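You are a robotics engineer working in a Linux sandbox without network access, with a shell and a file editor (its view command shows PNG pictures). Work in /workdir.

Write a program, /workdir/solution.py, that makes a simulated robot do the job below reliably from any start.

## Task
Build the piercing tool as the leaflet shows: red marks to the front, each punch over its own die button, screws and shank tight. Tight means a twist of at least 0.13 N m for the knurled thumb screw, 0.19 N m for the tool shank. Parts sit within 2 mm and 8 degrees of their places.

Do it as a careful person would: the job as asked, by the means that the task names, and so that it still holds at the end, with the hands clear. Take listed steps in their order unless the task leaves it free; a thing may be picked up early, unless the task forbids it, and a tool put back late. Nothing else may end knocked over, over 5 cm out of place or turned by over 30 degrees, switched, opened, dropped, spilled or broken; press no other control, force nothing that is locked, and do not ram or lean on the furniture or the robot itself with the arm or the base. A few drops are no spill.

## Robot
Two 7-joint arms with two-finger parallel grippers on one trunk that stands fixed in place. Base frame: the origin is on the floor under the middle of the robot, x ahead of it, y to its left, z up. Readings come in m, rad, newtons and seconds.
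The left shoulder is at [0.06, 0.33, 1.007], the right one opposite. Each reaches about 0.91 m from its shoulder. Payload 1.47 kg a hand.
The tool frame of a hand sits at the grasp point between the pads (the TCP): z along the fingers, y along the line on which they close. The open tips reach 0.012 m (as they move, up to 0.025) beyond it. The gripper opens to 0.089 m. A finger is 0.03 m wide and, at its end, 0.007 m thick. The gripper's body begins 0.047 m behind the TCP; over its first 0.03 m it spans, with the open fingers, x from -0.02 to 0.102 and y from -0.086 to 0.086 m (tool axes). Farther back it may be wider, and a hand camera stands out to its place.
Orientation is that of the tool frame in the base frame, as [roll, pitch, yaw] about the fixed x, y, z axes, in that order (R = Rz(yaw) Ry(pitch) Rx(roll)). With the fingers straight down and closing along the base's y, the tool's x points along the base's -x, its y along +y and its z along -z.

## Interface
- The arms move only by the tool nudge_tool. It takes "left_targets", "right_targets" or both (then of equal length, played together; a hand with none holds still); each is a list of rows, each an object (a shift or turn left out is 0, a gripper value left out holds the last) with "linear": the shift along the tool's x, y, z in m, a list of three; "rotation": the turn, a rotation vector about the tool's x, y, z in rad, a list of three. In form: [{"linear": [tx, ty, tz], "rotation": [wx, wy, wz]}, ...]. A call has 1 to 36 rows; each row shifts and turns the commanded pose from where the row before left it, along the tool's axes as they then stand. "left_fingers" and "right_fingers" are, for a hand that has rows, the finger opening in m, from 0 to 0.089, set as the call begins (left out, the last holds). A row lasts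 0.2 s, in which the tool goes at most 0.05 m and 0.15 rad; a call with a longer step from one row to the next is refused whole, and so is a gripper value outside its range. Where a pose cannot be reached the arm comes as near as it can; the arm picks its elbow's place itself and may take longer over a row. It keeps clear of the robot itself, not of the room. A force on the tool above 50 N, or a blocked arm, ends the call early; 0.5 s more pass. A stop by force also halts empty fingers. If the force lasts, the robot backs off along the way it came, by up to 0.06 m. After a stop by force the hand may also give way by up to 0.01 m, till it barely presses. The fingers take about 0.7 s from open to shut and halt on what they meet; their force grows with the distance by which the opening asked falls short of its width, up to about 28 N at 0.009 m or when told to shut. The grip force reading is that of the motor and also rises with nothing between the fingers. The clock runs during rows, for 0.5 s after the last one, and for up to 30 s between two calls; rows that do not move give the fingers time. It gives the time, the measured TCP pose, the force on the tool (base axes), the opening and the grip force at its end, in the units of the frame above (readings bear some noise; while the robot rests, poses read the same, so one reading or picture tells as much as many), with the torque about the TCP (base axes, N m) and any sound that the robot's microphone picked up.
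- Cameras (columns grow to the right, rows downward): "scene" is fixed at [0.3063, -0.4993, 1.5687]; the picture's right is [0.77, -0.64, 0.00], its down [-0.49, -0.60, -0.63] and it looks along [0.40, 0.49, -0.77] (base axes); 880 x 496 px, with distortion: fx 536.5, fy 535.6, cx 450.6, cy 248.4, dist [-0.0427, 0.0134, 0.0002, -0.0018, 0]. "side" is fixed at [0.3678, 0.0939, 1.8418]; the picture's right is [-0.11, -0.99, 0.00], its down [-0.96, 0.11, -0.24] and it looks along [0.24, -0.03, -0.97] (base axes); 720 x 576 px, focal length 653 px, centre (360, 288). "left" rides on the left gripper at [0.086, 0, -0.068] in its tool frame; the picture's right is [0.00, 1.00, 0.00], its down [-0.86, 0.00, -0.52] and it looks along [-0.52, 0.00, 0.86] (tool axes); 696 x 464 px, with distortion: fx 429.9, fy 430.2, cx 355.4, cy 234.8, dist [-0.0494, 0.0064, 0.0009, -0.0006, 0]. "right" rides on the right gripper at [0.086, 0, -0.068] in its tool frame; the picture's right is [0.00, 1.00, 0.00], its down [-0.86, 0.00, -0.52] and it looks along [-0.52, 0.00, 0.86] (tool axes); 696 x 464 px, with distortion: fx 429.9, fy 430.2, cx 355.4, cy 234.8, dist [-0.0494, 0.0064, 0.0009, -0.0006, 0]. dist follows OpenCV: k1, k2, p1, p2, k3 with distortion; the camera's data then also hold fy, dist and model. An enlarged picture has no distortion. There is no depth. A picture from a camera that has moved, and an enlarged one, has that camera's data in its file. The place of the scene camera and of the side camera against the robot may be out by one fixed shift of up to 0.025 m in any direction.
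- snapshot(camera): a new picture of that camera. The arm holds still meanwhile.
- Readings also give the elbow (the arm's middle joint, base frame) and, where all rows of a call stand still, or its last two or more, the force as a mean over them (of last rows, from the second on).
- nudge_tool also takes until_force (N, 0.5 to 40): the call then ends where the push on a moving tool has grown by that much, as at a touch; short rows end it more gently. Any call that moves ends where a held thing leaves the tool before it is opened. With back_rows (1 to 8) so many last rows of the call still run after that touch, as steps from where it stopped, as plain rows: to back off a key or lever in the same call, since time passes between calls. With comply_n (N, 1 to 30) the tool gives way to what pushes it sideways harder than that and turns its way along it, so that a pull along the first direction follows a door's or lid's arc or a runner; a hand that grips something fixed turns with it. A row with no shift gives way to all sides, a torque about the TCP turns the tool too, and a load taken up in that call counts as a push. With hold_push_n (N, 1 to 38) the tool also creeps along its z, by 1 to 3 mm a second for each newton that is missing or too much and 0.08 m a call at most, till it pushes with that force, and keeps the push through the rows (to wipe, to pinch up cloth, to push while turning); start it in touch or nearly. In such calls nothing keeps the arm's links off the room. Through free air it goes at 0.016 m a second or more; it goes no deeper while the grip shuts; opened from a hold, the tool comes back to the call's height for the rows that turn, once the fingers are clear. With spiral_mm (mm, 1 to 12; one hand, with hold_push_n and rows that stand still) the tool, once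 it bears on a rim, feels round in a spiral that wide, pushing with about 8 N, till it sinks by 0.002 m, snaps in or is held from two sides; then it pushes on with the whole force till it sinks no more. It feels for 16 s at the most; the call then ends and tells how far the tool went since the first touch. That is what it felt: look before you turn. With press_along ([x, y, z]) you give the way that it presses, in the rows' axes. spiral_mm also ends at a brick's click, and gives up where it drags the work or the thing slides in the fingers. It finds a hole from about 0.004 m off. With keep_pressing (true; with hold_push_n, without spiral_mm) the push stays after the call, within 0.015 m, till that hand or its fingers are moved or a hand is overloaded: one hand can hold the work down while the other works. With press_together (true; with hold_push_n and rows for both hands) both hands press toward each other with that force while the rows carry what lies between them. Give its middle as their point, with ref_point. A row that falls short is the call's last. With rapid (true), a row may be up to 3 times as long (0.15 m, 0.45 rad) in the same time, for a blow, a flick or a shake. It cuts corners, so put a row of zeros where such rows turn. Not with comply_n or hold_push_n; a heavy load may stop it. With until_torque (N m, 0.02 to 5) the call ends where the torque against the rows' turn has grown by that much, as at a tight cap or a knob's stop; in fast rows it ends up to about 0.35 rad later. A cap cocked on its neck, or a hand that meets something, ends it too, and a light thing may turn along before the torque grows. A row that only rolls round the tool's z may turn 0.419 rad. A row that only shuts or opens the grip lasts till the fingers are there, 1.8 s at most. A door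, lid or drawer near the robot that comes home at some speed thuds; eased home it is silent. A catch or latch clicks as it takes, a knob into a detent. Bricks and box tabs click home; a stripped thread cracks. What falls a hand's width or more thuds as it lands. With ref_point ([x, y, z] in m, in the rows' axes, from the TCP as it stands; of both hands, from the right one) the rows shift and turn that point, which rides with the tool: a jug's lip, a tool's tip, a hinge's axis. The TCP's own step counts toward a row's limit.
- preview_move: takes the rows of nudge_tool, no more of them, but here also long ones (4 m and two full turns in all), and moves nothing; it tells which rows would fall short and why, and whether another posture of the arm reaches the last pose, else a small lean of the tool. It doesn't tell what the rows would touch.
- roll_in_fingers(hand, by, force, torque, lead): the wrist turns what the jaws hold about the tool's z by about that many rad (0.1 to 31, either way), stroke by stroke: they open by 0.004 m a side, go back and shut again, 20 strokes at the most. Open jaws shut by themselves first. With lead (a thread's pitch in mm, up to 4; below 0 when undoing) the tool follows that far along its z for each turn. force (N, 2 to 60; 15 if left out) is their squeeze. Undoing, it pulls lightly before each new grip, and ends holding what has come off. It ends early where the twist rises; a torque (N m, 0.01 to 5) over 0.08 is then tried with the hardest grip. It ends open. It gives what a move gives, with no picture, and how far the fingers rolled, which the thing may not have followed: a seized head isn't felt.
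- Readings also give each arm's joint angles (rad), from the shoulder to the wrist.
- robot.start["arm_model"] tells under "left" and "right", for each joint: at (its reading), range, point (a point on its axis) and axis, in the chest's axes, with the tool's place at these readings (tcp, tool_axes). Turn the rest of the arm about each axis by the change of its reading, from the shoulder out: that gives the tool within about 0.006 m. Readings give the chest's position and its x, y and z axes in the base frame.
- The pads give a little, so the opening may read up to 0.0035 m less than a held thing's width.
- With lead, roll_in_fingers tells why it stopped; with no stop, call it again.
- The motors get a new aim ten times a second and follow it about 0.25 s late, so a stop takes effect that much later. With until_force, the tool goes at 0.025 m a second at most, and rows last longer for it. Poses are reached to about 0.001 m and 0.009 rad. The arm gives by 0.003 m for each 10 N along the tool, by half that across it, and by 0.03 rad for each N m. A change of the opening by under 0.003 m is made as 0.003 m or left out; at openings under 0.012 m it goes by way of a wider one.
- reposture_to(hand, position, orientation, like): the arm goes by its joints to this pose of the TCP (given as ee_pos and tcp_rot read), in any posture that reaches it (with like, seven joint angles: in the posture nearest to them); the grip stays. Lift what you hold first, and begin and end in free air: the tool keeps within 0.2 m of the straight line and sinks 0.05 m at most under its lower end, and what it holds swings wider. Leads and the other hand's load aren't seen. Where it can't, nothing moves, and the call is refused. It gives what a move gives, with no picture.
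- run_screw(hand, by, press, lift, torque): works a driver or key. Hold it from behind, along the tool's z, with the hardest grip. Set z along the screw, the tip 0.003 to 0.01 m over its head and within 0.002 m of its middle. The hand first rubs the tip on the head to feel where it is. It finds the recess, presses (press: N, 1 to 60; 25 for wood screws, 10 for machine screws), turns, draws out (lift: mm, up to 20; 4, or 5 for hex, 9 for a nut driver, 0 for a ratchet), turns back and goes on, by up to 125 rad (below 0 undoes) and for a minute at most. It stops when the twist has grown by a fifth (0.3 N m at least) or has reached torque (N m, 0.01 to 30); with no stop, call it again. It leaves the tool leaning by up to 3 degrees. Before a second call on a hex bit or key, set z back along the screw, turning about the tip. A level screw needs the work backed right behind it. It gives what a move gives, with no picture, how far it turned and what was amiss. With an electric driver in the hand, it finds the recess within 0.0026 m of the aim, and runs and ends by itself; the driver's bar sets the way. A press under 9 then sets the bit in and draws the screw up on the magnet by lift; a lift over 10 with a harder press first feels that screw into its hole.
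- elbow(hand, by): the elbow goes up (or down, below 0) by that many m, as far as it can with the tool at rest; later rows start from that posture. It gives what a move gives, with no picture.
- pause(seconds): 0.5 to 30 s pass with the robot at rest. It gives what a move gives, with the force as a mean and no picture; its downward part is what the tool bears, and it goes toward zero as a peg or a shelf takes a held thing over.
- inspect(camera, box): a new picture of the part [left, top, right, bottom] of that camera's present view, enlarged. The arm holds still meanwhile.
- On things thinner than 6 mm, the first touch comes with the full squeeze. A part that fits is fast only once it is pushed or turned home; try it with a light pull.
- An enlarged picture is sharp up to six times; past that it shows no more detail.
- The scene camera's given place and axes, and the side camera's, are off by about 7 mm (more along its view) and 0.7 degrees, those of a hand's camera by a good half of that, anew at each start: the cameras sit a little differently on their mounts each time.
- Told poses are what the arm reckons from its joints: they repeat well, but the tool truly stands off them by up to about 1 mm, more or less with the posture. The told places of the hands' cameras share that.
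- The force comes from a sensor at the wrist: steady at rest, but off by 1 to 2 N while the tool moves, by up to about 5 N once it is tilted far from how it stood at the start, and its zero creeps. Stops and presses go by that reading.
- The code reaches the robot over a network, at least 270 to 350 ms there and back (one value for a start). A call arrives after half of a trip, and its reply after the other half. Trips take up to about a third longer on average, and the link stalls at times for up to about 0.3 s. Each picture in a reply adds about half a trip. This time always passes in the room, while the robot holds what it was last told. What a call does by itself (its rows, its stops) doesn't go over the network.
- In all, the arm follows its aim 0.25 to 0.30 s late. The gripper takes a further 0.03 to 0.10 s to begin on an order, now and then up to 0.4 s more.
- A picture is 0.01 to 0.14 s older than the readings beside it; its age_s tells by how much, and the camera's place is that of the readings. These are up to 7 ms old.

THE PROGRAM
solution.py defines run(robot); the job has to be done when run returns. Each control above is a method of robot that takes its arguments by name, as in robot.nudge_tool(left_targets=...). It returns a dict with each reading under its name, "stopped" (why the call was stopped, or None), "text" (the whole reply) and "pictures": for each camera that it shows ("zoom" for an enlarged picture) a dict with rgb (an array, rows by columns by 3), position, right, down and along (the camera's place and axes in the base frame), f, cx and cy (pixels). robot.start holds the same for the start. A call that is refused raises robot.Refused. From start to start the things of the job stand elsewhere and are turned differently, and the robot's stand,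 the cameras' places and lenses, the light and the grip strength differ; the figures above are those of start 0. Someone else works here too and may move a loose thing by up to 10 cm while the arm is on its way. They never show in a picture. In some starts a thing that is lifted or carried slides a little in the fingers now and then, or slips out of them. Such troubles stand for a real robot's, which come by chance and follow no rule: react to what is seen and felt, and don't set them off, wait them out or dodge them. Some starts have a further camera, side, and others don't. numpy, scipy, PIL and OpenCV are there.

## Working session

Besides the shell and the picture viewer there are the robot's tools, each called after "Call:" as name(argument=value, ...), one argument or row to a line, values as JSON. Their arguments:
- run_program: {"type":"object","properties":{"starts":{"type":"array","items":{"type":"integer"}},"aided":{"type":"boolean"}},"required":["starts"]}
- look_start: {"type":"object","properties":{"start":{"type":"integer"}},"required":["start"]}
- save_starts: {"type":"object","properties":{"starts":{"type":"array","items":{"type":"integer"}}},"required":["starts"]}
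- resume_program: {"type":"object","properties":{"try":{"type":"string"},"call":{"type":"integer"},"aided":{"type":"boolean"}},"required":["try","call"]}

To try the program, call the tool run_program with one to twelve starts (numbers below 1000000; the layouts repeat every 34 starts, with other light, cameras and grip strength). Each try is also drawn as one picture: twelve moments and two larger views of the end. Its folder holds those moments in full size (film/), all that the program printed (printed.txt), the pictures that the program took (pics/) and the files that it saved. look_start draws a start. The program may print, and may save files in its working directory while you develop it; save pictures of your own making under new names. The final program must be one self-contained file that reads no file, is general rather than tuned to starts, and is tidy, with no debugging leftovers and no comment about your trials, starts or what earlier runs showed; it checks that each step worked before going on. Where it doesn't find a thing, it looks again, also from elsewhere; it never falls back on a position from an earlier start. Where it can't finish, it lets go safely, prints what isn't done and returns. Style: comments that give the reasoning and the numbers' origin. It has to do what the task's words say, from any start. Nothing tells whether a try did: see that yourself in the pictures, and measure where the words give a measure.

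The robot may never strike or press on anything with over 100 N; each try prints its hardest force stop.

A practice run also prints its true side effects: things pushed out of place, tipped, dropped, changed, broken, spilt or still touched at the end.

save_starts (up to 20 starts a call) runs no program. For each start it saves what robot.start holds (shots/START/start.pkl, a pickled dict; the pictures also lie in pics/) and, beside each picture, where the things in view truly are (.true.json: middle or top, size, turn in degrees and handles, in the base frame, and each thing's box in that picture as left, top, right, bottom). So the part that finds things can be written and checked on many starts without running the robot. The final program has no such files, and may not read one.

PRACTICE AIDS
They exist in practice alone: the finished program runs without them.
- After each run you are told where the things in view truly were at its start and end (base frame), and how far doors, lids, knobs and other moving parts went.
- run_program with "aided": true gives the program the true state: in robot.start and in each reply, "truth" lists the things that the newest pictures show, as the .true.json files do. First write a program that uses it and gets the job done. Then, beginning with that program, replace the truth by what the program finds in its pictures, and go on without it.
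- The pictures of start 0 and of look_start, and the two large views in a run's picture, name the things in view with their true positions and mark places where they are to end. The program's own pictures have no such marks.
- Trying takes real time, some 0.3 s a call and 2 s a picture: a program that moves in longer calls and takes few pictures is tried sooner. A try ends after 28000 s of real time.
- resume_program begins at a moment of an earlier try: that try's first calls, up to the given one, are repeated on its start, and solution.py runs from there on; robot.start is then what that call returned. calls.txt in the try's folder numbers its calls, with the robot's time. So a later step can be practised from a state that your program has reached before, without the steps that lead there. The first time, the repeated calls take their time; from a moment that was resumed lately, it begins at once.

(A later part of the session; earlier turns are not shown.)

```bash
cd /workdir; sed -n 350,690p src/h_job.py
```

```text
                if np.isfinite(plan.cost):
                    self.slide(rack, plan)
        raise Trouble('the rack is not back in its place')

    def slide(self, part, plan):
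        arm, gap = plan.arm, plan.width + 2 * ROOM
        try:
            self.grasp(part, plan)
            way = plan.place.frame @ inverse(on_floor(part.frame, plan.place.frame[2, 3]))
            arm.move(way @ arm.aim, 0.3, until_force=15)
            note('slid', arm.force, arm.stopped)
        finally:
            arm.set_fingers(gap)
            self.withdraw(arm, 30 * MM)

    # ---- putting it in

    def look_across(self, arm):
        """Measure a long part's swing with the other hand's camera, as the hand that holds it sees it end on."""
        part, other = self.held, self.other(arm)
        hidden = self.scene.screens(part) + [solid.moved(arm.tool) for solid in finger_solids(arm.gap) + HAND_BODY]
        points, goals = carry(part.frame, part.shape.skin), []
        # Of two places, the one is taken from which the pillars and the fingers hide less of it.
        for bearing in np.array([120, 145]) * DEG * other.side:
            spot = np.minimum(part.middle + 0.38 * turn(bearing * EZ)[:, 0], [np.inf, other.fence - 0.27, np.inf])
            way = part.middle - spot
            goal = pose([*spot[:2], 1.0], leaning(0.7 * np.arctan2(way[1], way[0]), 70 * DEG))
            if other.rehearse(other.path(other.aim, goal) + [goal] + other.path(goal, other.park)):
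                eye = (goal @ other.mount)[:3, 3]
                goals.append((np.any([solid.hides(eye, points, 2 * MM) for solid in hidden], 0).sum(), goal))
        if not goals:
            return
        other.move(min(goals, key=lambda pair: pair[0])[1])
        view = other.look(carry(part.frame, part.shape.hull), 15 * MM)
        other.move(other.park)
        top = carry(part.frame, 2 * part.shape.middle)
        doubt = spread_about(self.in_hand, 2 * part.shape.middle, (2 * MM,) * 3 + (0.2 * DEG, 4 * DEG, 0.2 * DEG))
        fits = [fit([view], part.shape, turned_about(part.frame, top, swing * DEG * arm.tool[:3, 1]),
                    SEARCH[2:] + (0.2,), doubt, hidden) for swing in range(-15, 16, 3)]
        found = max(fits, key=lambda found: found.support)
        note('across', ds(part.frame, found.frame), round(found.support, 2), round(found.surplus), view=view, shape=part.shape, frame=found.frame, hidden=hidden)
        if found.surplus > 12:
            # The arms disagree about places, so only the swing is taken over.
            swing = turn_vector(found.frame[:3, :3] @ part.frame[:3, :3].T) @ arm.tool[:3, 1]
            part.frame = turned_about(part.frame, top, swing * arm.tool[:3, 1])
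            self.in_hand = inverse(arm.tool) @ part.frame

    def check_grip(self, plan):
        """A plan holds while the part is about where it was taken, and the arm still reaches its place."""
        above = shifted(plan.place.frame, EZ * (plan.place.entry + 10 * MM)) @ inverse(self.in_hand)
        if np.any(apart(self.in_hand, inverse(plan.tool)) > (4 * MM, 5 * DEG)) or plan.arm.spare_reach(above) < 0:
            raise Trouble('it has moved in the fingers')

    def line_up(self, part, plan, doubtful=False):
        """Measure the held part and its guide in one picture; returns where its place then is."""
        arm, (goal, guide, entry, _) = plan.arm, plan.place
        mouth = carry(shifted(goal, EZ * entry), part.shape.hull * [1, 1, 0])
        view = arm.look(np.vstack([carry(arm.tool @ self.in_hand, part.shape.hull), mouth]),
                        (50 if part.is_plate else 22) * MM)
        self.measure_held(arm, view)
        if doubtful and not (part.is_plate or part.shape.lines):
            self.look_across(arm)
        self.check_grip(plan)
        # What this picture does not tell is left as the arm has seen it before.
        doubt = (1 * MM, 1 * MM, 0.5 * MM, 1e-4, 1e-4, 0.3 * DEG)
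        found = fit_around(view, guide.shape, guide.frame @ arm.offsets.setdefault(guide.name, pose()),
                           doubt, self.scene.solids(guide))
        if found.support > 0.4:
            arm.offsets[guide.name] = inverse(guide.frame) @ found.frame
        note('guide', ds(guide.frame, found.frame), round(found.support, 2), view=view, shape=guide.shape, frame=found.frame, hidden=self.scene.solids(guide))
        return guide.frame @ arm.offsets[guide.name] @ inverse(guide.frame) @ goal

    def insert(self, part, plan):
        arm, entry, relief = plan.arm, plan.place.entry, self.scene.relief(part)

        def height():
            return (arm.tool @ self.in_hand)[2, 3] - goal[2, 3]

        def miss():
            return np.hypot(*(carry(arm.tool @ self.in_hand, part.leading) - carry(goal, part.leading))[:, :2].T).max()

        def hover():
            arm.settle(shifted(goal, EZ * (entry + 3 * MM)) @ inverse(self.in_hand), carry(self.in_hand, part.leading),
                       0.3 * MM, lambda aside: relief.rise(aside, self.hand_and_load(arm.gap), 2) < 0)

        def lower():
            """Slowly where it may meet something: at the mouth and at the bottom. Returns how far it swerved."""
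            end, heights, above = plan.drop if plan.drop > 0.5 * MM else -2 * MM, [height()], arm.tool
            while heights[-1] > end:
                slow = heights[-1] > entry - 3 * MM or heights[-1] < end + 6 * MM
                heights.append(max(end, heights[-1] - (1.3 if slow else 4) * MM))
            arm.follow([shifted(arm.aim, EZ * (h - heights[0])) for h in heights[1:] + [end]], until_force=12)
            note('went to', ds(goal, arm.tool @ self.in_hand), arm.force, arm.stopped and arm.stopped[:20])
            return np.hypot(*(arm.tool - above)[:2, 3])
        self.travel(arm, shifted(plan.place.frame, EZ * entry) @ inverse(self.in_hand))
        goal = self.line_up(part, plan)
        arm.move(shifted(goal, EZ * (entry + 10 * MM)) @ inverse(self.in_hand), 0.6)
        hover()
        # The chamfers catch within about 1 mm. If two tries fail, try in a ring round the spot,
        # every other time in a wider one. A profile whose turn is not well known is tried turned, too.
        offsets = [at_mm(yaw=yaw * DEG) for yaw in (8, -8) if (part.fallen or part.is_punch) and part.turns < ROUND]
        radius, step = (2.5, 30) if self.troubles % 2 else (1.3, 60)
        offsets += [at_mm(yaw=yaw * DEG) @ at_mm(side * radius, yaw=-yaw * DEG)
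                    for yaw in range(0, 180, step) for side in (1, -1)]
        for attempt, offset in enumerate([pose(), pose()] + offsets):
            # Each miss may have shifted it in the fingers, so each try is measured anew.
            goal = self.line_up(part, plan, attempt > 0 or self.troubles > 0) @ offset
            note('miss', ds(goal, arm.tool @ self.in_hand))
            if miss() > 0.45 * MM or not entry + MM < height() < entry + 6 * MM:
                hover()
            if miss() > 1.2 * MM:
                continue
            # A chamfer that has caught pushes the hand toward the hole, so it goes on from where that stops it.
            for _ in range(3):
                if lower() < 0.7 * MM or not arm.stopped or height() < plan.drop + 2 * MM:
                    break
            if height() < max(plan.drop + 2 * MM, entry - 8 * MM):
                break
            arm.lift(entry + 4 * MM - height())
        else:
            raise Trouble('it does not go in')
        stuck = height() > plan.drop + 2.5 * MM
        self.let_go(arm, goal @ inverse(offset), arm.load + 2 * RELEASE)
        if stuck:
            raise Trouble('it has not gone right down')

    def locate(self, part, arm, heights=(0,)):
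        """Where a picture shows a part that should be at its frame, or at one of these heights above it."""
        hidden = self.scene.screens(part)
        view = arm.look(carry(part.frame, part.shape.hull), 15 * MM + max(heights) / 3)
        doubt = (0.7 * MM, 0.7 * MM, 2 * MM, 0.3 * DEG, 0.3 * DEG, DEG)
        fits = [fit([view], part.shape, shifted(part.frame, EZ * height), SEARCH[3:] + (0.2,), doubt, hidden)
                for height in heights]
        if fits[0].support < 0.55:
            fits[0] = fit_around(view, part.shape, part.frame, doubt, hidden)
        # A picture from above tells heights poorly, so another than the expected one has to show plainly.
        best = max(fits, key=lambda found: found.support + 0.1 * (found is fits[0]))
        frame = turned_to_lines(view, part.shape, best.frame)
        score = likeness([view], part.shape, frame, hidden, 0.1)
        note('placed', ds(part.frame, frame), round(score, 2), [round(f.support, 2) for f in fits[:5]], view=view, shape=part.shape, frame=frame, hidden=hidden)
        if score < 0.4 or np.hypot(*(frame - part.frame)[:2, 3]) > 3 * MM:
            raise Trouble('it is not seen in its seat')
        return frame

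    def check_seated(self, part, arm):
        if self.locate(part, arm, np.arange(0, part.entry, 4 * MM))[2, 3] > part.frame[2, 3] + 2.5 * MM:
            raise Trouble('it has not gone right down')

    def square_up(self, part):
        """Feel that a button is right down, and turn it back under the fingertips if it spun as it dropped.

        Its flat leaves it about 10 degrees of play each way, which is more than the job allows.
        """
        arm, tool = Planner(self.arms, self.scene, part).touch()
        down = False
        for attempt in range(7):
            self.travel(arm, part.frame @ tool, 25 * MM)
            seen = self.locate(part, arm)
            error = wrap(yaw_of(seen) - yaw_of(part.frame))
            if down and abs(error) < (2.2 + attempt / 3) * DEG:
                return
            middle = pose([*seen[:2, 3], part.frame[2, 3]], part.frame[:3, :3])
            arm.move(middle @ at_mm(z=14) @ tool, fingers=0)
            # The last 4 mm press with about 4 N. The button follows two thirds of the turn.
            arm.follow([middle @ at_mm(z=z) @ tool for z in (10, 6, 3, 0, -2, -4, -4)]
                       + [middle @ at_mm(z=-4, yaw=-share * error) @ tool for share in (0.4, 0.8, 1.2, 1.5, 1.5)])
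            # A button that stands proud stops the tips higher, and an empty seat not at all.
            down = -2.7 * MM < (arm.tool @ inverse(tool) - middle)[2, 3] < 2 * MM
            note('pressed', error / DEG, ds(middle, arm.tool @ inverse(tool)), arm.force)
            arm.lift(20 * MM)
        raise Trouble('it does not sit square in its seat')

    def reach_to_turn(self, part, stroke, seat):
        """Bring the open hand round a part that stands in or over its seat. Returns the fingers' gap."""
        part.frame, gap = pose(part.frame[:3, 3], seat[:3, :3]), stroke.width + 2 * ROOM
        note('strokes', stroke.cost, stroke.arm.name, stroke.angle / DEG, np.arcsin(stroke.tool[2, 0]) / DEG, stroke.tool[:3, 3] * 1e3)
        self.reach_for(part, stroke.arm, stroke.tool, gap)
        part.frame = pose(part.frame[:3, 3], seat[:3, :3])
        return gap

    @staticmethod
    def close_to_turn(stroke):
        stroke.arm.set_fingers(0)
        if abs(stroke.arm.gap - stroke.width) > 2.5 * MM:
            raise Trouble('the fingers did not close on it as they should')

    def centre(self, part):
        """Turn a punch against its stop, where the pads slip on, and back to the middle of its play.

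        Its round head hides how it has turned in the fingers and as it dropped. The oblong
        one has 10 degrees of play each way, which is more than the job allows.
        """
        seat, far = part.frame, 3 * part.play
        stroke = Planner(self.arms, self.scene, part, choice=HEAD_GRIPS).stroke(seat, far, far)
        if np.isinf(stroke.cost):
            return print(f'{part.name}: no hand has room to centre it, so it stays as it was put in')
        arm, gap = stroke.arm, self.reach_to_turn(part, stroke, seat)
        self.close_to_turn(stroke)
        arm.follow(swing(part, stroke, 0, far, 0.6))
        note('at the stop', arm.force, arm.torque, arm.gap)
        arm.follow(swing(part, stroke, far, far - part.play, 0.3))
        arm.set_fingers(gap)
        part.frame = seat
        self.withdraw(arm, self.rise_over(part, arm.tool, gap))
        self.check_seated(part, arm)

    def tighten(self, part):
        """Run a threaded part down in strokes, till the wrist feels more than the twist asked for."""
        seat = shifted(self.scene.seat_of(part).frame, -EZ * part.thread)
        stroke = Planner(self.arms, self.scene, part).stroke(seat, LAST_STROKE)
        if np.isinf(stroke.cost):
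            raise Trouble('no hand has room to turn it')
        arm, gap, turned, firm = stroke.arm, self.reach_to_turn(part, stroke, seat), 0, 0
        # The threads are four to five turns long.
        for count in range(int(9 * 2 * np.pi / stroke.angle)):
            self.close_to_turn(stroke)
            if firm == 3:
                # A stop by torque swings the hand back, so the last stroke has none, and lets go while it turns.
                arm.follow(swing(part, stroke, 0, 0.85 * LAST_STROKE, 0.6))
                note('last stroke', arm.force, arm.torque)
                arm.follow(swing(part, stroke, 0.85 * LAST_STROKE, LAST_STROKE, 0.3), fingers=gap)
                return self.withdraw(arm, self.rise_over(part, arm.tool, gap))
            stop = arm.follow(swing(part, stroke, 0, stroke.angle), until_torque=1.08 * part.twist)
            angle = np.pi / 2 - wrap(yaw_of(arm.tool @ inverse(seat @ stroke.tool)) + np.pi / 2)
            # The pull that ends on letting go shows where the axis truly is: the arm gives 0.15 mm for each newton.
            pull = arm.force
            arm.set_fingers(gap)
            note('stroke %d turned %.0f' % (count, angle / DEG), pull - arm.force, part.frame[:3, 3] * 1e3, stop and stop[:50])
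            part.frame = shifted(part.frame, (pull - arm.force) * [0.07 * MM, 0.07 * MM, 0])
            arm.follow(swing(part, stroke, angle, 0))
            if stop or count % 3 == 2:
                with suppress(Trouble):
                    part.frame[2, 3] = max(self.locate(part, arm)[2, 3], seat[2, 3])
                arm.follow(swing(part, stroke, 0, 0))
            # A black head shows its height poorly, so having run most of the thread also tells that it is down.
            turned += angle
            down = part.frame[2, 3] < seat[2, 3] + 2.5 * MM or turned > 3.7 * 2 * np.pi
            # It is tight once three strokes have met the twist there. Not every stroke
            # does, for the pads slip over the knurl at little more than that.
            firm += down and 'torque' in (stop or '')
        raise Trouble('it does not get tight')

    # ---- the whole

    def plan(self, part, distrust):
        held = self.held and Grip(inverse(self.in_hand), self.arm.load, np.zeros(ROUND))
        return Planner(self.arms, self.scene, part, held).next_move(distrust)

    def advance(self, part):
        """Make the next move with a part."""
        if not part.seated:
            # A grip that has failed twice is changed if there is a good place for that, and later in any case.
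            plan = self.plan(part, {2: 200, 5: np.inf}.get(self.troubles, 0))
            note(part.name, desc(plan, part))
            if isinstance(plan, (Push, Drag)):
                return self.push(part, plan)
            if not self.held:
                self.take(part, plan)
            if plan.place.guide is None:
                return self.set_down(part, plan)
            self.insert(part, plan)
            if plan.place.guide.name != part.guide:
                return
            if not part.shape.lines:
                self.check_seated(part, plan.arm)
            # Each arm has its own small error, so the place that both go by is the one by design.
            part.frame, part.seated = plan.place.frame, True
        if part.shape.lines:
            self.square_up(part)
        if part.play:
            self.centre(part)
        if part.twist:
            self.tighten(part)
        part.done = True

    def take_stock(self, part):
        """After trouble: see whether the part is still in the hand, and else where it is."""
        arm = self.arm
        if self.held:
            part.frame, arm.load = arm.tool @ self.in_hand, None
            arm.set_fingers(0)
            if arm.gap > 5 * MM:
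                arm.load = arm.gap
                return
            self.held = None
            if self.troubles == 1:
                # One slip says nothing against a grip.
                arm.tried.clear()
        if not arm.parked:
            arm.set_fingers(max(arm.gap + 2 * RELEASE, 13 * MM))
            self.withdraw(arm, 30 * MM)
        self.find(part)
        part.seated = self.scene.is_seated(part)
        if part.seated:
            seat = self.scene.seat_of(part).frame
            part.frame = shifted(seat, EZ * np.clip(part.frame[2, 3] - seat[2, 3], -part.thread, 0))

    def fit_part(self, part):
        self.troubles, unsure = 0, part.frame is None
        for arm in self.arms:
            arm.tried = []
        for _ in range(16):
            try:
                if unsure:
                    self.take_stock(part)
                unsure = False
                self.advance(part)
            except (Trouble, self.robot.Refused) as trouble:
                print(f'{part.name}: {trouble}')
                note('TROUBLE', part.name, trouble)
                self.troubles, unsure = self.troubles + 1, True
            if part.done or self.troubles > 7:
                break
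        return part.done

    def stand_clear(self):
        """Put down what is still held and take the hands away."""
        if self.held:
            with suppress(Trouble, self.robot.Refused):
                plan = self.plan(self.held, np.inf)
                (self.insert if plan.place.guide else self.set_down)(self.held, plan)
        with suppress(Trouble, self.robot.Refused):
            self.travel(self.arm, self.arm.park)


def run(robot):
    job = Job(robot)
    try:
        job.survey()
        # Each step rests on those before it, so the first that fails ends the work.
        if all(job.fit_part(part) for part in job.scene.parts) and job.pushed:
            job.put_rack_back()
    except Exception as trouble:
        # Whatever the cause, nothing is to stay in the hands.
        print(f'Stopped: {trouble}')
    job.stand_clear()
    undone = [part.name for part in job.scene.parts if not part.done]
    print('Not done: ' + ', '.join(undone) if undone else 'The piercing tool is built.')
```

```bash
cd /workdir; cat dev/m102.py dev/m101.py dev/h.py; head -c 600 dev/st.py; echo; cat dev/fuzzflip.py; ls runs | tail -8; ls runs/086*/ | head -20; tail -5 runs/086*/calls.txt
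```

```text
def flip_over(job,part,test_find):
    sc=job.scene; init=Planner.__init__; seat_of=sc.seat_of
    pl=Planner(job.arms,sc,part); spots=list(pl.free_spots(part.posture(180),[75,105,255,285],0.0))
    spot=min(spots,key=lambda p:np.linalg.norm(p.frame[:2,3]-[0.6,sc.base.frame[1,3]+0.15]))
    def init2(s,arms,scene,p,held=None,choice=None):
        init(s,arms,scene,p,held,p.grips+p.side_grips+[held]*bool(held)); s.upright=False
    Planner.__init__=init2; sc.seat_of=lambda p:spot if p is part else seat_of(p)
    try:
        for k in range(4):
            plan=job.plan(part,0); note('FORTH',desc(plan,part))
            job.take(part,plan); job.set_down(part,plan); truth_note(job,part.name)
            if part.is_over: break
            if part.is_on_end and test_find: sc.seat_of=seat_of; job.find(part); sc.seat_of=lambda p:spot if p is part else seat_of(p)
    except Trouble as t: note('forth trouble',t); job.troubles=1; sc.seat_of=seat_of; job.take_stock(part)
    finally: Planner.__init__=init; sc.seat_of=seat_of
def body(job):
    for a in job.arms: a.read(job.robot.start); a.aim=a.tool
    advance=job.advance; count=[0]
    def adv(part):
        count[0]+=1; snapshot_state(job)
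        if count[0]>13 or job.troubles>2: raise RuntimeError('cap')
        advance(part); truth_note(job,part.name)
    job.advance=adv
    for k,part in enumerate(job.scene.parts[:4]):
        if k>=2:
            job.troubles=0
            for a in job.arms: a.tried=[]
            flip_over(job,part,True)
        note('done',job.fit_part(part))
run=guarded(body)
def stage(job,k):
    sc=job.scene
    for a in job.arms: a.read(job.robot.start); a.aim=a.tool; a.parked=apart(a.tool,a.park)[0]<0.03
    for p in sc.parts[:k]: p.frame=shifted(sc.seat_of(p).frame,-EZ*p.thread); p.seated=p.done=True; p.on_tray=False
def capped(job,most):
    advance=job.advance; count=[0]
    def adv(part):
        count[0]+=1; snapshot_state(job)
        if count[0]>most or job.troubles>2: raise RuntimeError('cap')
        advance(part); truth_note(job,part.name)
    job.advance=adv
def body(job):
    stage(job,8); capped(job,5); part=job.scene.parts[8]; part.frame=None; part.may_be_over=True; job.arm=job.left
    note('done',job.fit_part(part)); snapshot_state(job)
run=guarded(body)


# ---- development harness
import pickle,time,base64,zlib,traceback
np.set_printoptions(precision=2,suppress=True,linewidth=200)
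def fs(f): return 'None' if f is None else '%s yaw %.2f tilt %.2f'%(np.round(f[:3,3]*1e3,1),yaw_of(f)/DEG,tilt_of(f)/DEG)
def ds(a,b):
    d=difference(a,b); return '%s %s'%(np.round(d[:3]*1e3,2),np.round(d[3:]/DEG,2))
def desc(c,part):
    if c is None: return 'none'
    g=c.tool; take=part.frame@g; push=isinstance(c,(Push,Drag)); goal=c.end if push else c.place.frame; put=c.way[-1]@take if push else goal@g; w=c.gap if push else c.width
    return ('FETCH ' if isinstance(c,Fetch) else '')+'%s %.1f %s az%.0f l%.0f at %s w%.0f d%.1f spare %.0f %.0f tw %.0f %.0f to %s y%.0f'%('PUSH' if push else '',c.cost,c.arm.name[0],np.arctan2(g[0,1],-g[1,1])/DEG,np.arcsin(np.clip(g[2,0],-1,1))/DEG,np.round((g@[0,0,tip_reach(w),1])[:3]*1e3).astype(int),w*1e3,0 if push else c.drop*1e3,c.arm.spare_reach(take)*1e3,c.arm.spare_reach(put)*1e3,c.arm.twist(take)/DEG,c.arm.twist(put)/DEG,np.round(goal[:3,3]*1e3).astype(int),wrap(yaw_of(goal)/DEG+90,360))
class Proxy:
    def __init__(s,robot,n=0): s.r=robot; s.n=n; s.start=robot.start; s.Refused=robot.Refused; s.last=robot.start; s.truth={}
    def __getattr__(s,k):
        f=getattr(s.r,k)
        def call(**kw):
            s.n+=1; r=f(**kw); s.last=r
            h=kw.get('hand') or ('left' if 'left_targets' in kw else 'right' if 'right_targets' in kw else None)
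            if h:
                t=' | '.join(l for l in r['text'].split('\n') if not l.startswith(('left_','right_','time','chest','truth')) and 'joints allow' not in l)[:260]
                print(s.n,r['time'],k[:5],h[0],len(kw.get(h+'_targets',[])),{a:b for a,b in kw.items() if not a.endswith('targets') and a not in('position','orientation','like','hand')},np.round(np.array(r[h+'_ee_pos'])*1e3,1),np.array(r[h+'_joint angles']),'F',np.array(r[h+'_wrist_force']),'T',np.array(r[h+'_ft_torque']),'gap',r[h+'_finger_gap'],t,file=TRACE,flush=True)
            for t in r.get('truth') or []: s.truth[t['name']]=t
            return r
        return call
DEV={}; TRACE=open('trace.txt','w')
LOG=open('log.txt','w')
def note(*a,view=None,shape=None,frame=None,hidden=()):
    r=DEV['r']; print(r.n,*a,file=LOG,flush=True)
    if view is not None:
        im=view.rgb[...,::-1].astype(np.uint8).copy()
        if shape is not None:
            pts,ac,f,w,_=measure_edges(view,shape,frame,0.3*MM,list(hidden)+view.fingers)
            for p,ww in zip(view.project(pts),w):
                cv2.circle(im,(int(p[0]*16),int(p[1]*16)),16,(0,int(255*min(1,ww*2)),int(255*max(0,1-ww*2))),-1,cv2.LINE_AA,4)
        cv2.putText(im,'%d %s'%(r.n,a[0]),(4,18),0,0.6,(0,255,255),2)
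        cv2.imwrite('n%04d_%s.jpg'%(r.n,a[0].split()[0]),im)
def snapshot_state(job):
    st={'things':{n:{k:v for k,v in vars(t).items() if k not in ('shape','grips','side_grips','thread','name','seat','guide','entry','drop','turns','twist','leading','stands','rests','reversible','lies','play','is_punch','flips')} for n,t in job.scene.things.items()},
        'scene':{k:v for k,v in vars(job.scene).items() if k not in('things','parts','base','rack')},
        'arms':[{k:v for k,v in vars(a).items() if k not in('robot','wide_view')} for a in job.arms],
        'pics':[{'f':a.wide_view.focal[0],'fy':a.wide_view.focal[1],'cx':a.wide_view.centre[0]+.5,'cy':a.wide_view.centre[1]+.5,'dist':a.wide_view.lens} for a in job.arms],
        'rack_seat':job.scene.rack.seat,'job':{k:v for k,v in vars(job).items() if k not in('robot','scene','arms','left','right','held','arm') and not callable(v)},'arm':job.arm.name,
        'held':job.held and job.held.name,'n':job.robot.n}
    pickle.dump(st,open('state_%04d.pkl'%job.robot.n,'wb'))
def make_job(robot):
    if 'STATE' not in globals():
        DEV['r']=Proxy(robot); return Job(DEV['r'])
    st=pickle.loads(zlib.decompress(base64.b64decode(STATE))); r=DEV['r']=Proxy(robot,st['n'])
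    job=Job.__new__(Job); job.robot=r; job.scene=Scene(); vars(job.scene).update(st['scene']); vars(job).update(st['job'])
    for n,d in st['things'].items(): vars(job.scene.things[n]).update({k:v for k,v in d.items() if k not in ("rests","stands")})
    job.arms=[]; job.pushed=st['job'].get('pushed',False); job.scene.rack.seat=st.get('rack_seat',job.scene.rack.frame)
    for d,p in zip(st['arms'],st['pics']):
        a=Arm.__new__(Arm); a.bias=np.zeros(6); a.shift=np.zeros(3); a.load=None; a.offsets={}; a.tried=[]; vars(a).update(d); a.robot=r; p['rgb']=np.zeros((a.size[1],a.size[0],3)); a.wide_view=View(p,a.tool,a.mount,a.gap); job.arms.append(a)
    job.arms.sort(key=lambda a:a.side); job.right,job.left=job.arms
    for a in job.arms:
        if 'fence' not in vars(a): a.fence=0.55
    job.arm=job.left if st.get('arm')=='left' else job.right; job.troubles=0; job.held=job.scene.things.get(st['held']); return job
_look=globals().get("_look",Arm.look)
VIEWS=[]
def look(self,*a,**k):
    v=_look(self,*a,**k)
    VIEWS.append(dict(n=self.robot.n,arm=self.name,tool=v.tool,mount=self.mount.copy(),told=self.told_mount,gap=v.gap,in_hand=DEV['job'].in_hand if 'job' in DEV else None,held=DEV['job'].held and DEV['job'].held.name,focal=v.focal,centre=v.centre,lens=v.lens,
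        things={n:None if t.frame is None else t.frame.copy() for n,t in DEV['job'].scene.things.items()} if 'job' in DEV else None))
    return v
Arm.look=look
def guarded(body):
    def run(robot):
        job=DEV['job']=make_job(robot)
        try: body(job)
        except Exception: note(traceback.format_exc()); print(traceback.format_exc()[-600:])
        pickle.dump(VIEWS,open('views.pkl','wb')); note('END')
    return run
CHAOS={'arm':False,'rng':np.random.default_rng(1)}
_follow=globals().get("_follow",Arm.follow)
def follow(self,poses,fingers=None,**o):
    if CHAOS['arm'] and self.load and len(poses)>4 and not o and CHAOS['rng'].random()<(0.8 if len(poses)>11 else 1):
        CHAOS['arm']=False; k=int(CHAOS['rng'].integers(1,len(poses)-2)); load=self.load
        _follow(self,poses[:k]); self.load=None
        _follow(self,poses[k:k+2],fingers=max(load+8*MM,0.013)); note('DROP at',k,len(poses),fs(self.tool))
        self.load=load; return _follow(self,[self.aim],fingers=0)
    return _follow(self,poses,fingers,**o)
Arm.follow=follow
def truth_note(job,name):
    t=job.robot.truth.get(name.replace('left ','').replace('right ','')) or job.robot.truth.get(name)
    note('truth',name,t and (t['centre'],t['yaw'],t['tilt']))
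_find=globals().get("_find",Job.find)
def find(self,part):
    try: _find(self,part)
    finally:
        key=part.name.replace('left ','').replace('right ','')
        note('  truth',[(np.round(np.array(t['centre'])*1e3,1).tolist(),t['yaw'],t['tilt']) for n,t in self.robot.truth.items() if key in n],'mid',None if part.frame is None else np.round(part.middle*1e3,1),None if part.frame is None else part.frame[:3,2])
Job.find=find
_read=globals().get("_read",Arm.read)
def read(self,reply):
    _read(self,reply); self.torque=np.array(reply[self.name+'_ft_torque'])
Arm.read=read
STATE= b'eJztXHk8lFsfH/vaqlBKulTKUuoWIkfZyla2JEXDzJgZY2aaGbJHLqEplem6brc9hbSrq8JBdSsvSqRQKRSuLG1apN7nmRmijNH21ufz9vzhmTnL7/f9ned7zvme4zwTIb7tvhWGe4VxNNmSLCKJ6sPkoJ/FvbBMPPKJLUFgYP3wHLYi1d+PHqTr6U1j4HX9/CksEpbBwAZx2PKeDLw3jcpkMfy9WZxEpAa3JIctRcXxiiRybDDRHDMRL856jiNH00bERtxGPIZDlGFL4FhBdDxaSZRgwImL5eWLsUWMOfb29tbvkIv7xwbD4njFmUVExw0LvWrmBl+RjkZ2vWsDE8TPz67WjTeJmJgwZi18CPTx3HQY/IsSt1z1fLV5Sdv3mkTZZOgc3pEHciJv2mrt3GvSVOI8c82I+NzmV6j1NnBOixAj49oIMANe7YCDwGCyxVloVGEcogRRmiiHxkYc0jey0QjWf6fu3HuIfQ5svlwi63etDSxpPnI78JG5SccOpS73oocgjJcO9/PLleTqVyYVMUw0OifCdu0rMOj8XyJJRIZJyCi9vCXhjrmN73hYK5X07Sg+g8UqwWR
"""Dry runs in which one plate has fallen upside down on its way."""
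import sys
args=sys.argv[1:]; sys.argv=sys.argv[:1]
__name__='x'
exec(open('/workdir/dev/dry.py').read())
_fit=Job.fit_part
def trial(s,seed,verbose=False):
    rng=np.random.default_rng(1000*seed+s); name=rng.choice(['packing plate','die plate','stripper plate'])
    def fit_part(self,part):
        sc=self.scene
        if part.name!=name:
            if not getattr(self,'over',0): part.frame=shifted(sc.seat_of(part).frame,-EZ*part.thread); part.seated=True
            part.done=True; return True
        rel=sc.relief(part); a,b=part.middle[:2],sc.seat_of(part).frame[:2,3]; pts=part.shape.skin
        while True:
            p=a+(b-a)*np.clip(rng.uniform(0,1.4),0,1)+rng.normal(size=2)*0.06
            f=shifted(at_mm(yaw=rng.choice([rng.uniform(0,7),np.pi/2*rng.choice([-1,1])+rng.normal()*0.3]))@part.posture(180),np.r_[p,0]); f=shifted(f,EZ*rel.rise(f,pts,0))
            w=carry(f,pts); cells=((w[:,:2]-rel.CORNER)/MM).astype(int); under=rel.widened[0][cells[:,0],cells[:,1]]
            if (under>w[:,2].min()-1.5*MM).mean()>0.8 and all(sc.is_on_table(q) for q in carry(f,part.shape.hull)): break
        part.frame=f; part.may_be_over=True
        print('>>',s,seed,name,fs(part.frame),'base',sc.base.frame[1,3]); self.over=1
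        find=self.find
        def find2(part):
            fallen=part.fallen; find(part); part.fallen=fallen
        self.find=find2
        plan=self.plan
        def plan2(*a):
            t=time.time(); r=plan(*a); p=r.end if isinstance(r,(Push,Drag)) else r.place.frame
            g=part.frame@r.tool; h=r.way[-1]@g if isinstance(r,(Push,Drag)) else p@r.tool
            print('     %s %.1f %s lean %.0f -> %.0f tw %.0f -> %.0f tip %s to %s cpu %.1f'%(type(r).__name__,r.cost,r.arm.name,np.arcsin(g[2,0])/DEG,np.arcsin(h[2,0])/DEG,r.arm.twist(g)/DEG,r.arm.twist(h)/DEG,np.round((r.tool@[0,0,0.018,1])[:3]*1e3),fs(p),time.time()-t)); return r
        self.plan=plan2
        return _fit(self,part)
    Job.fit_part=fit_part
    dry(s,verbose)
if args[0]=='one': trial(int(args[1]),int(args[2]),True)
else:
  for seed in range(int(args[0]),int(args[1])):
    for s in sorted(map(int,os.listdir('/workdir/shots')))[:int(args[2]) if args[2:] else 99]:
        try: trial(s,seed)
        except Exception: print('EXC',traceback.format_exc()[-600:])
080_start88
081_start110
081_start120
081_start144
083_start110
084_start110
085_start110
086_start110
calls.txt
film
film.png
log.txt
n0041_seen.jpg
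n0044_seen.jpg
n0049_guide.jpg
n0049_held.jpg
n0054_guide.jpg
n0054_held.jpg
n0064_placed.jpg
n0067_seen.jpg
n0070_seen.jpg
n0075_guide.jpg
n0075_held.jpg
n0082_guide.jpg
n0082_held.jpg
n0090_placed.jpg
n0093_seen.jpg
n0096_seen.jpg
149 358.2 s inspect
150 360.7 s nudge_tool
151 361.0 s inspect
152 363.5 s nudge_tool
153 363.9 s inspect
```

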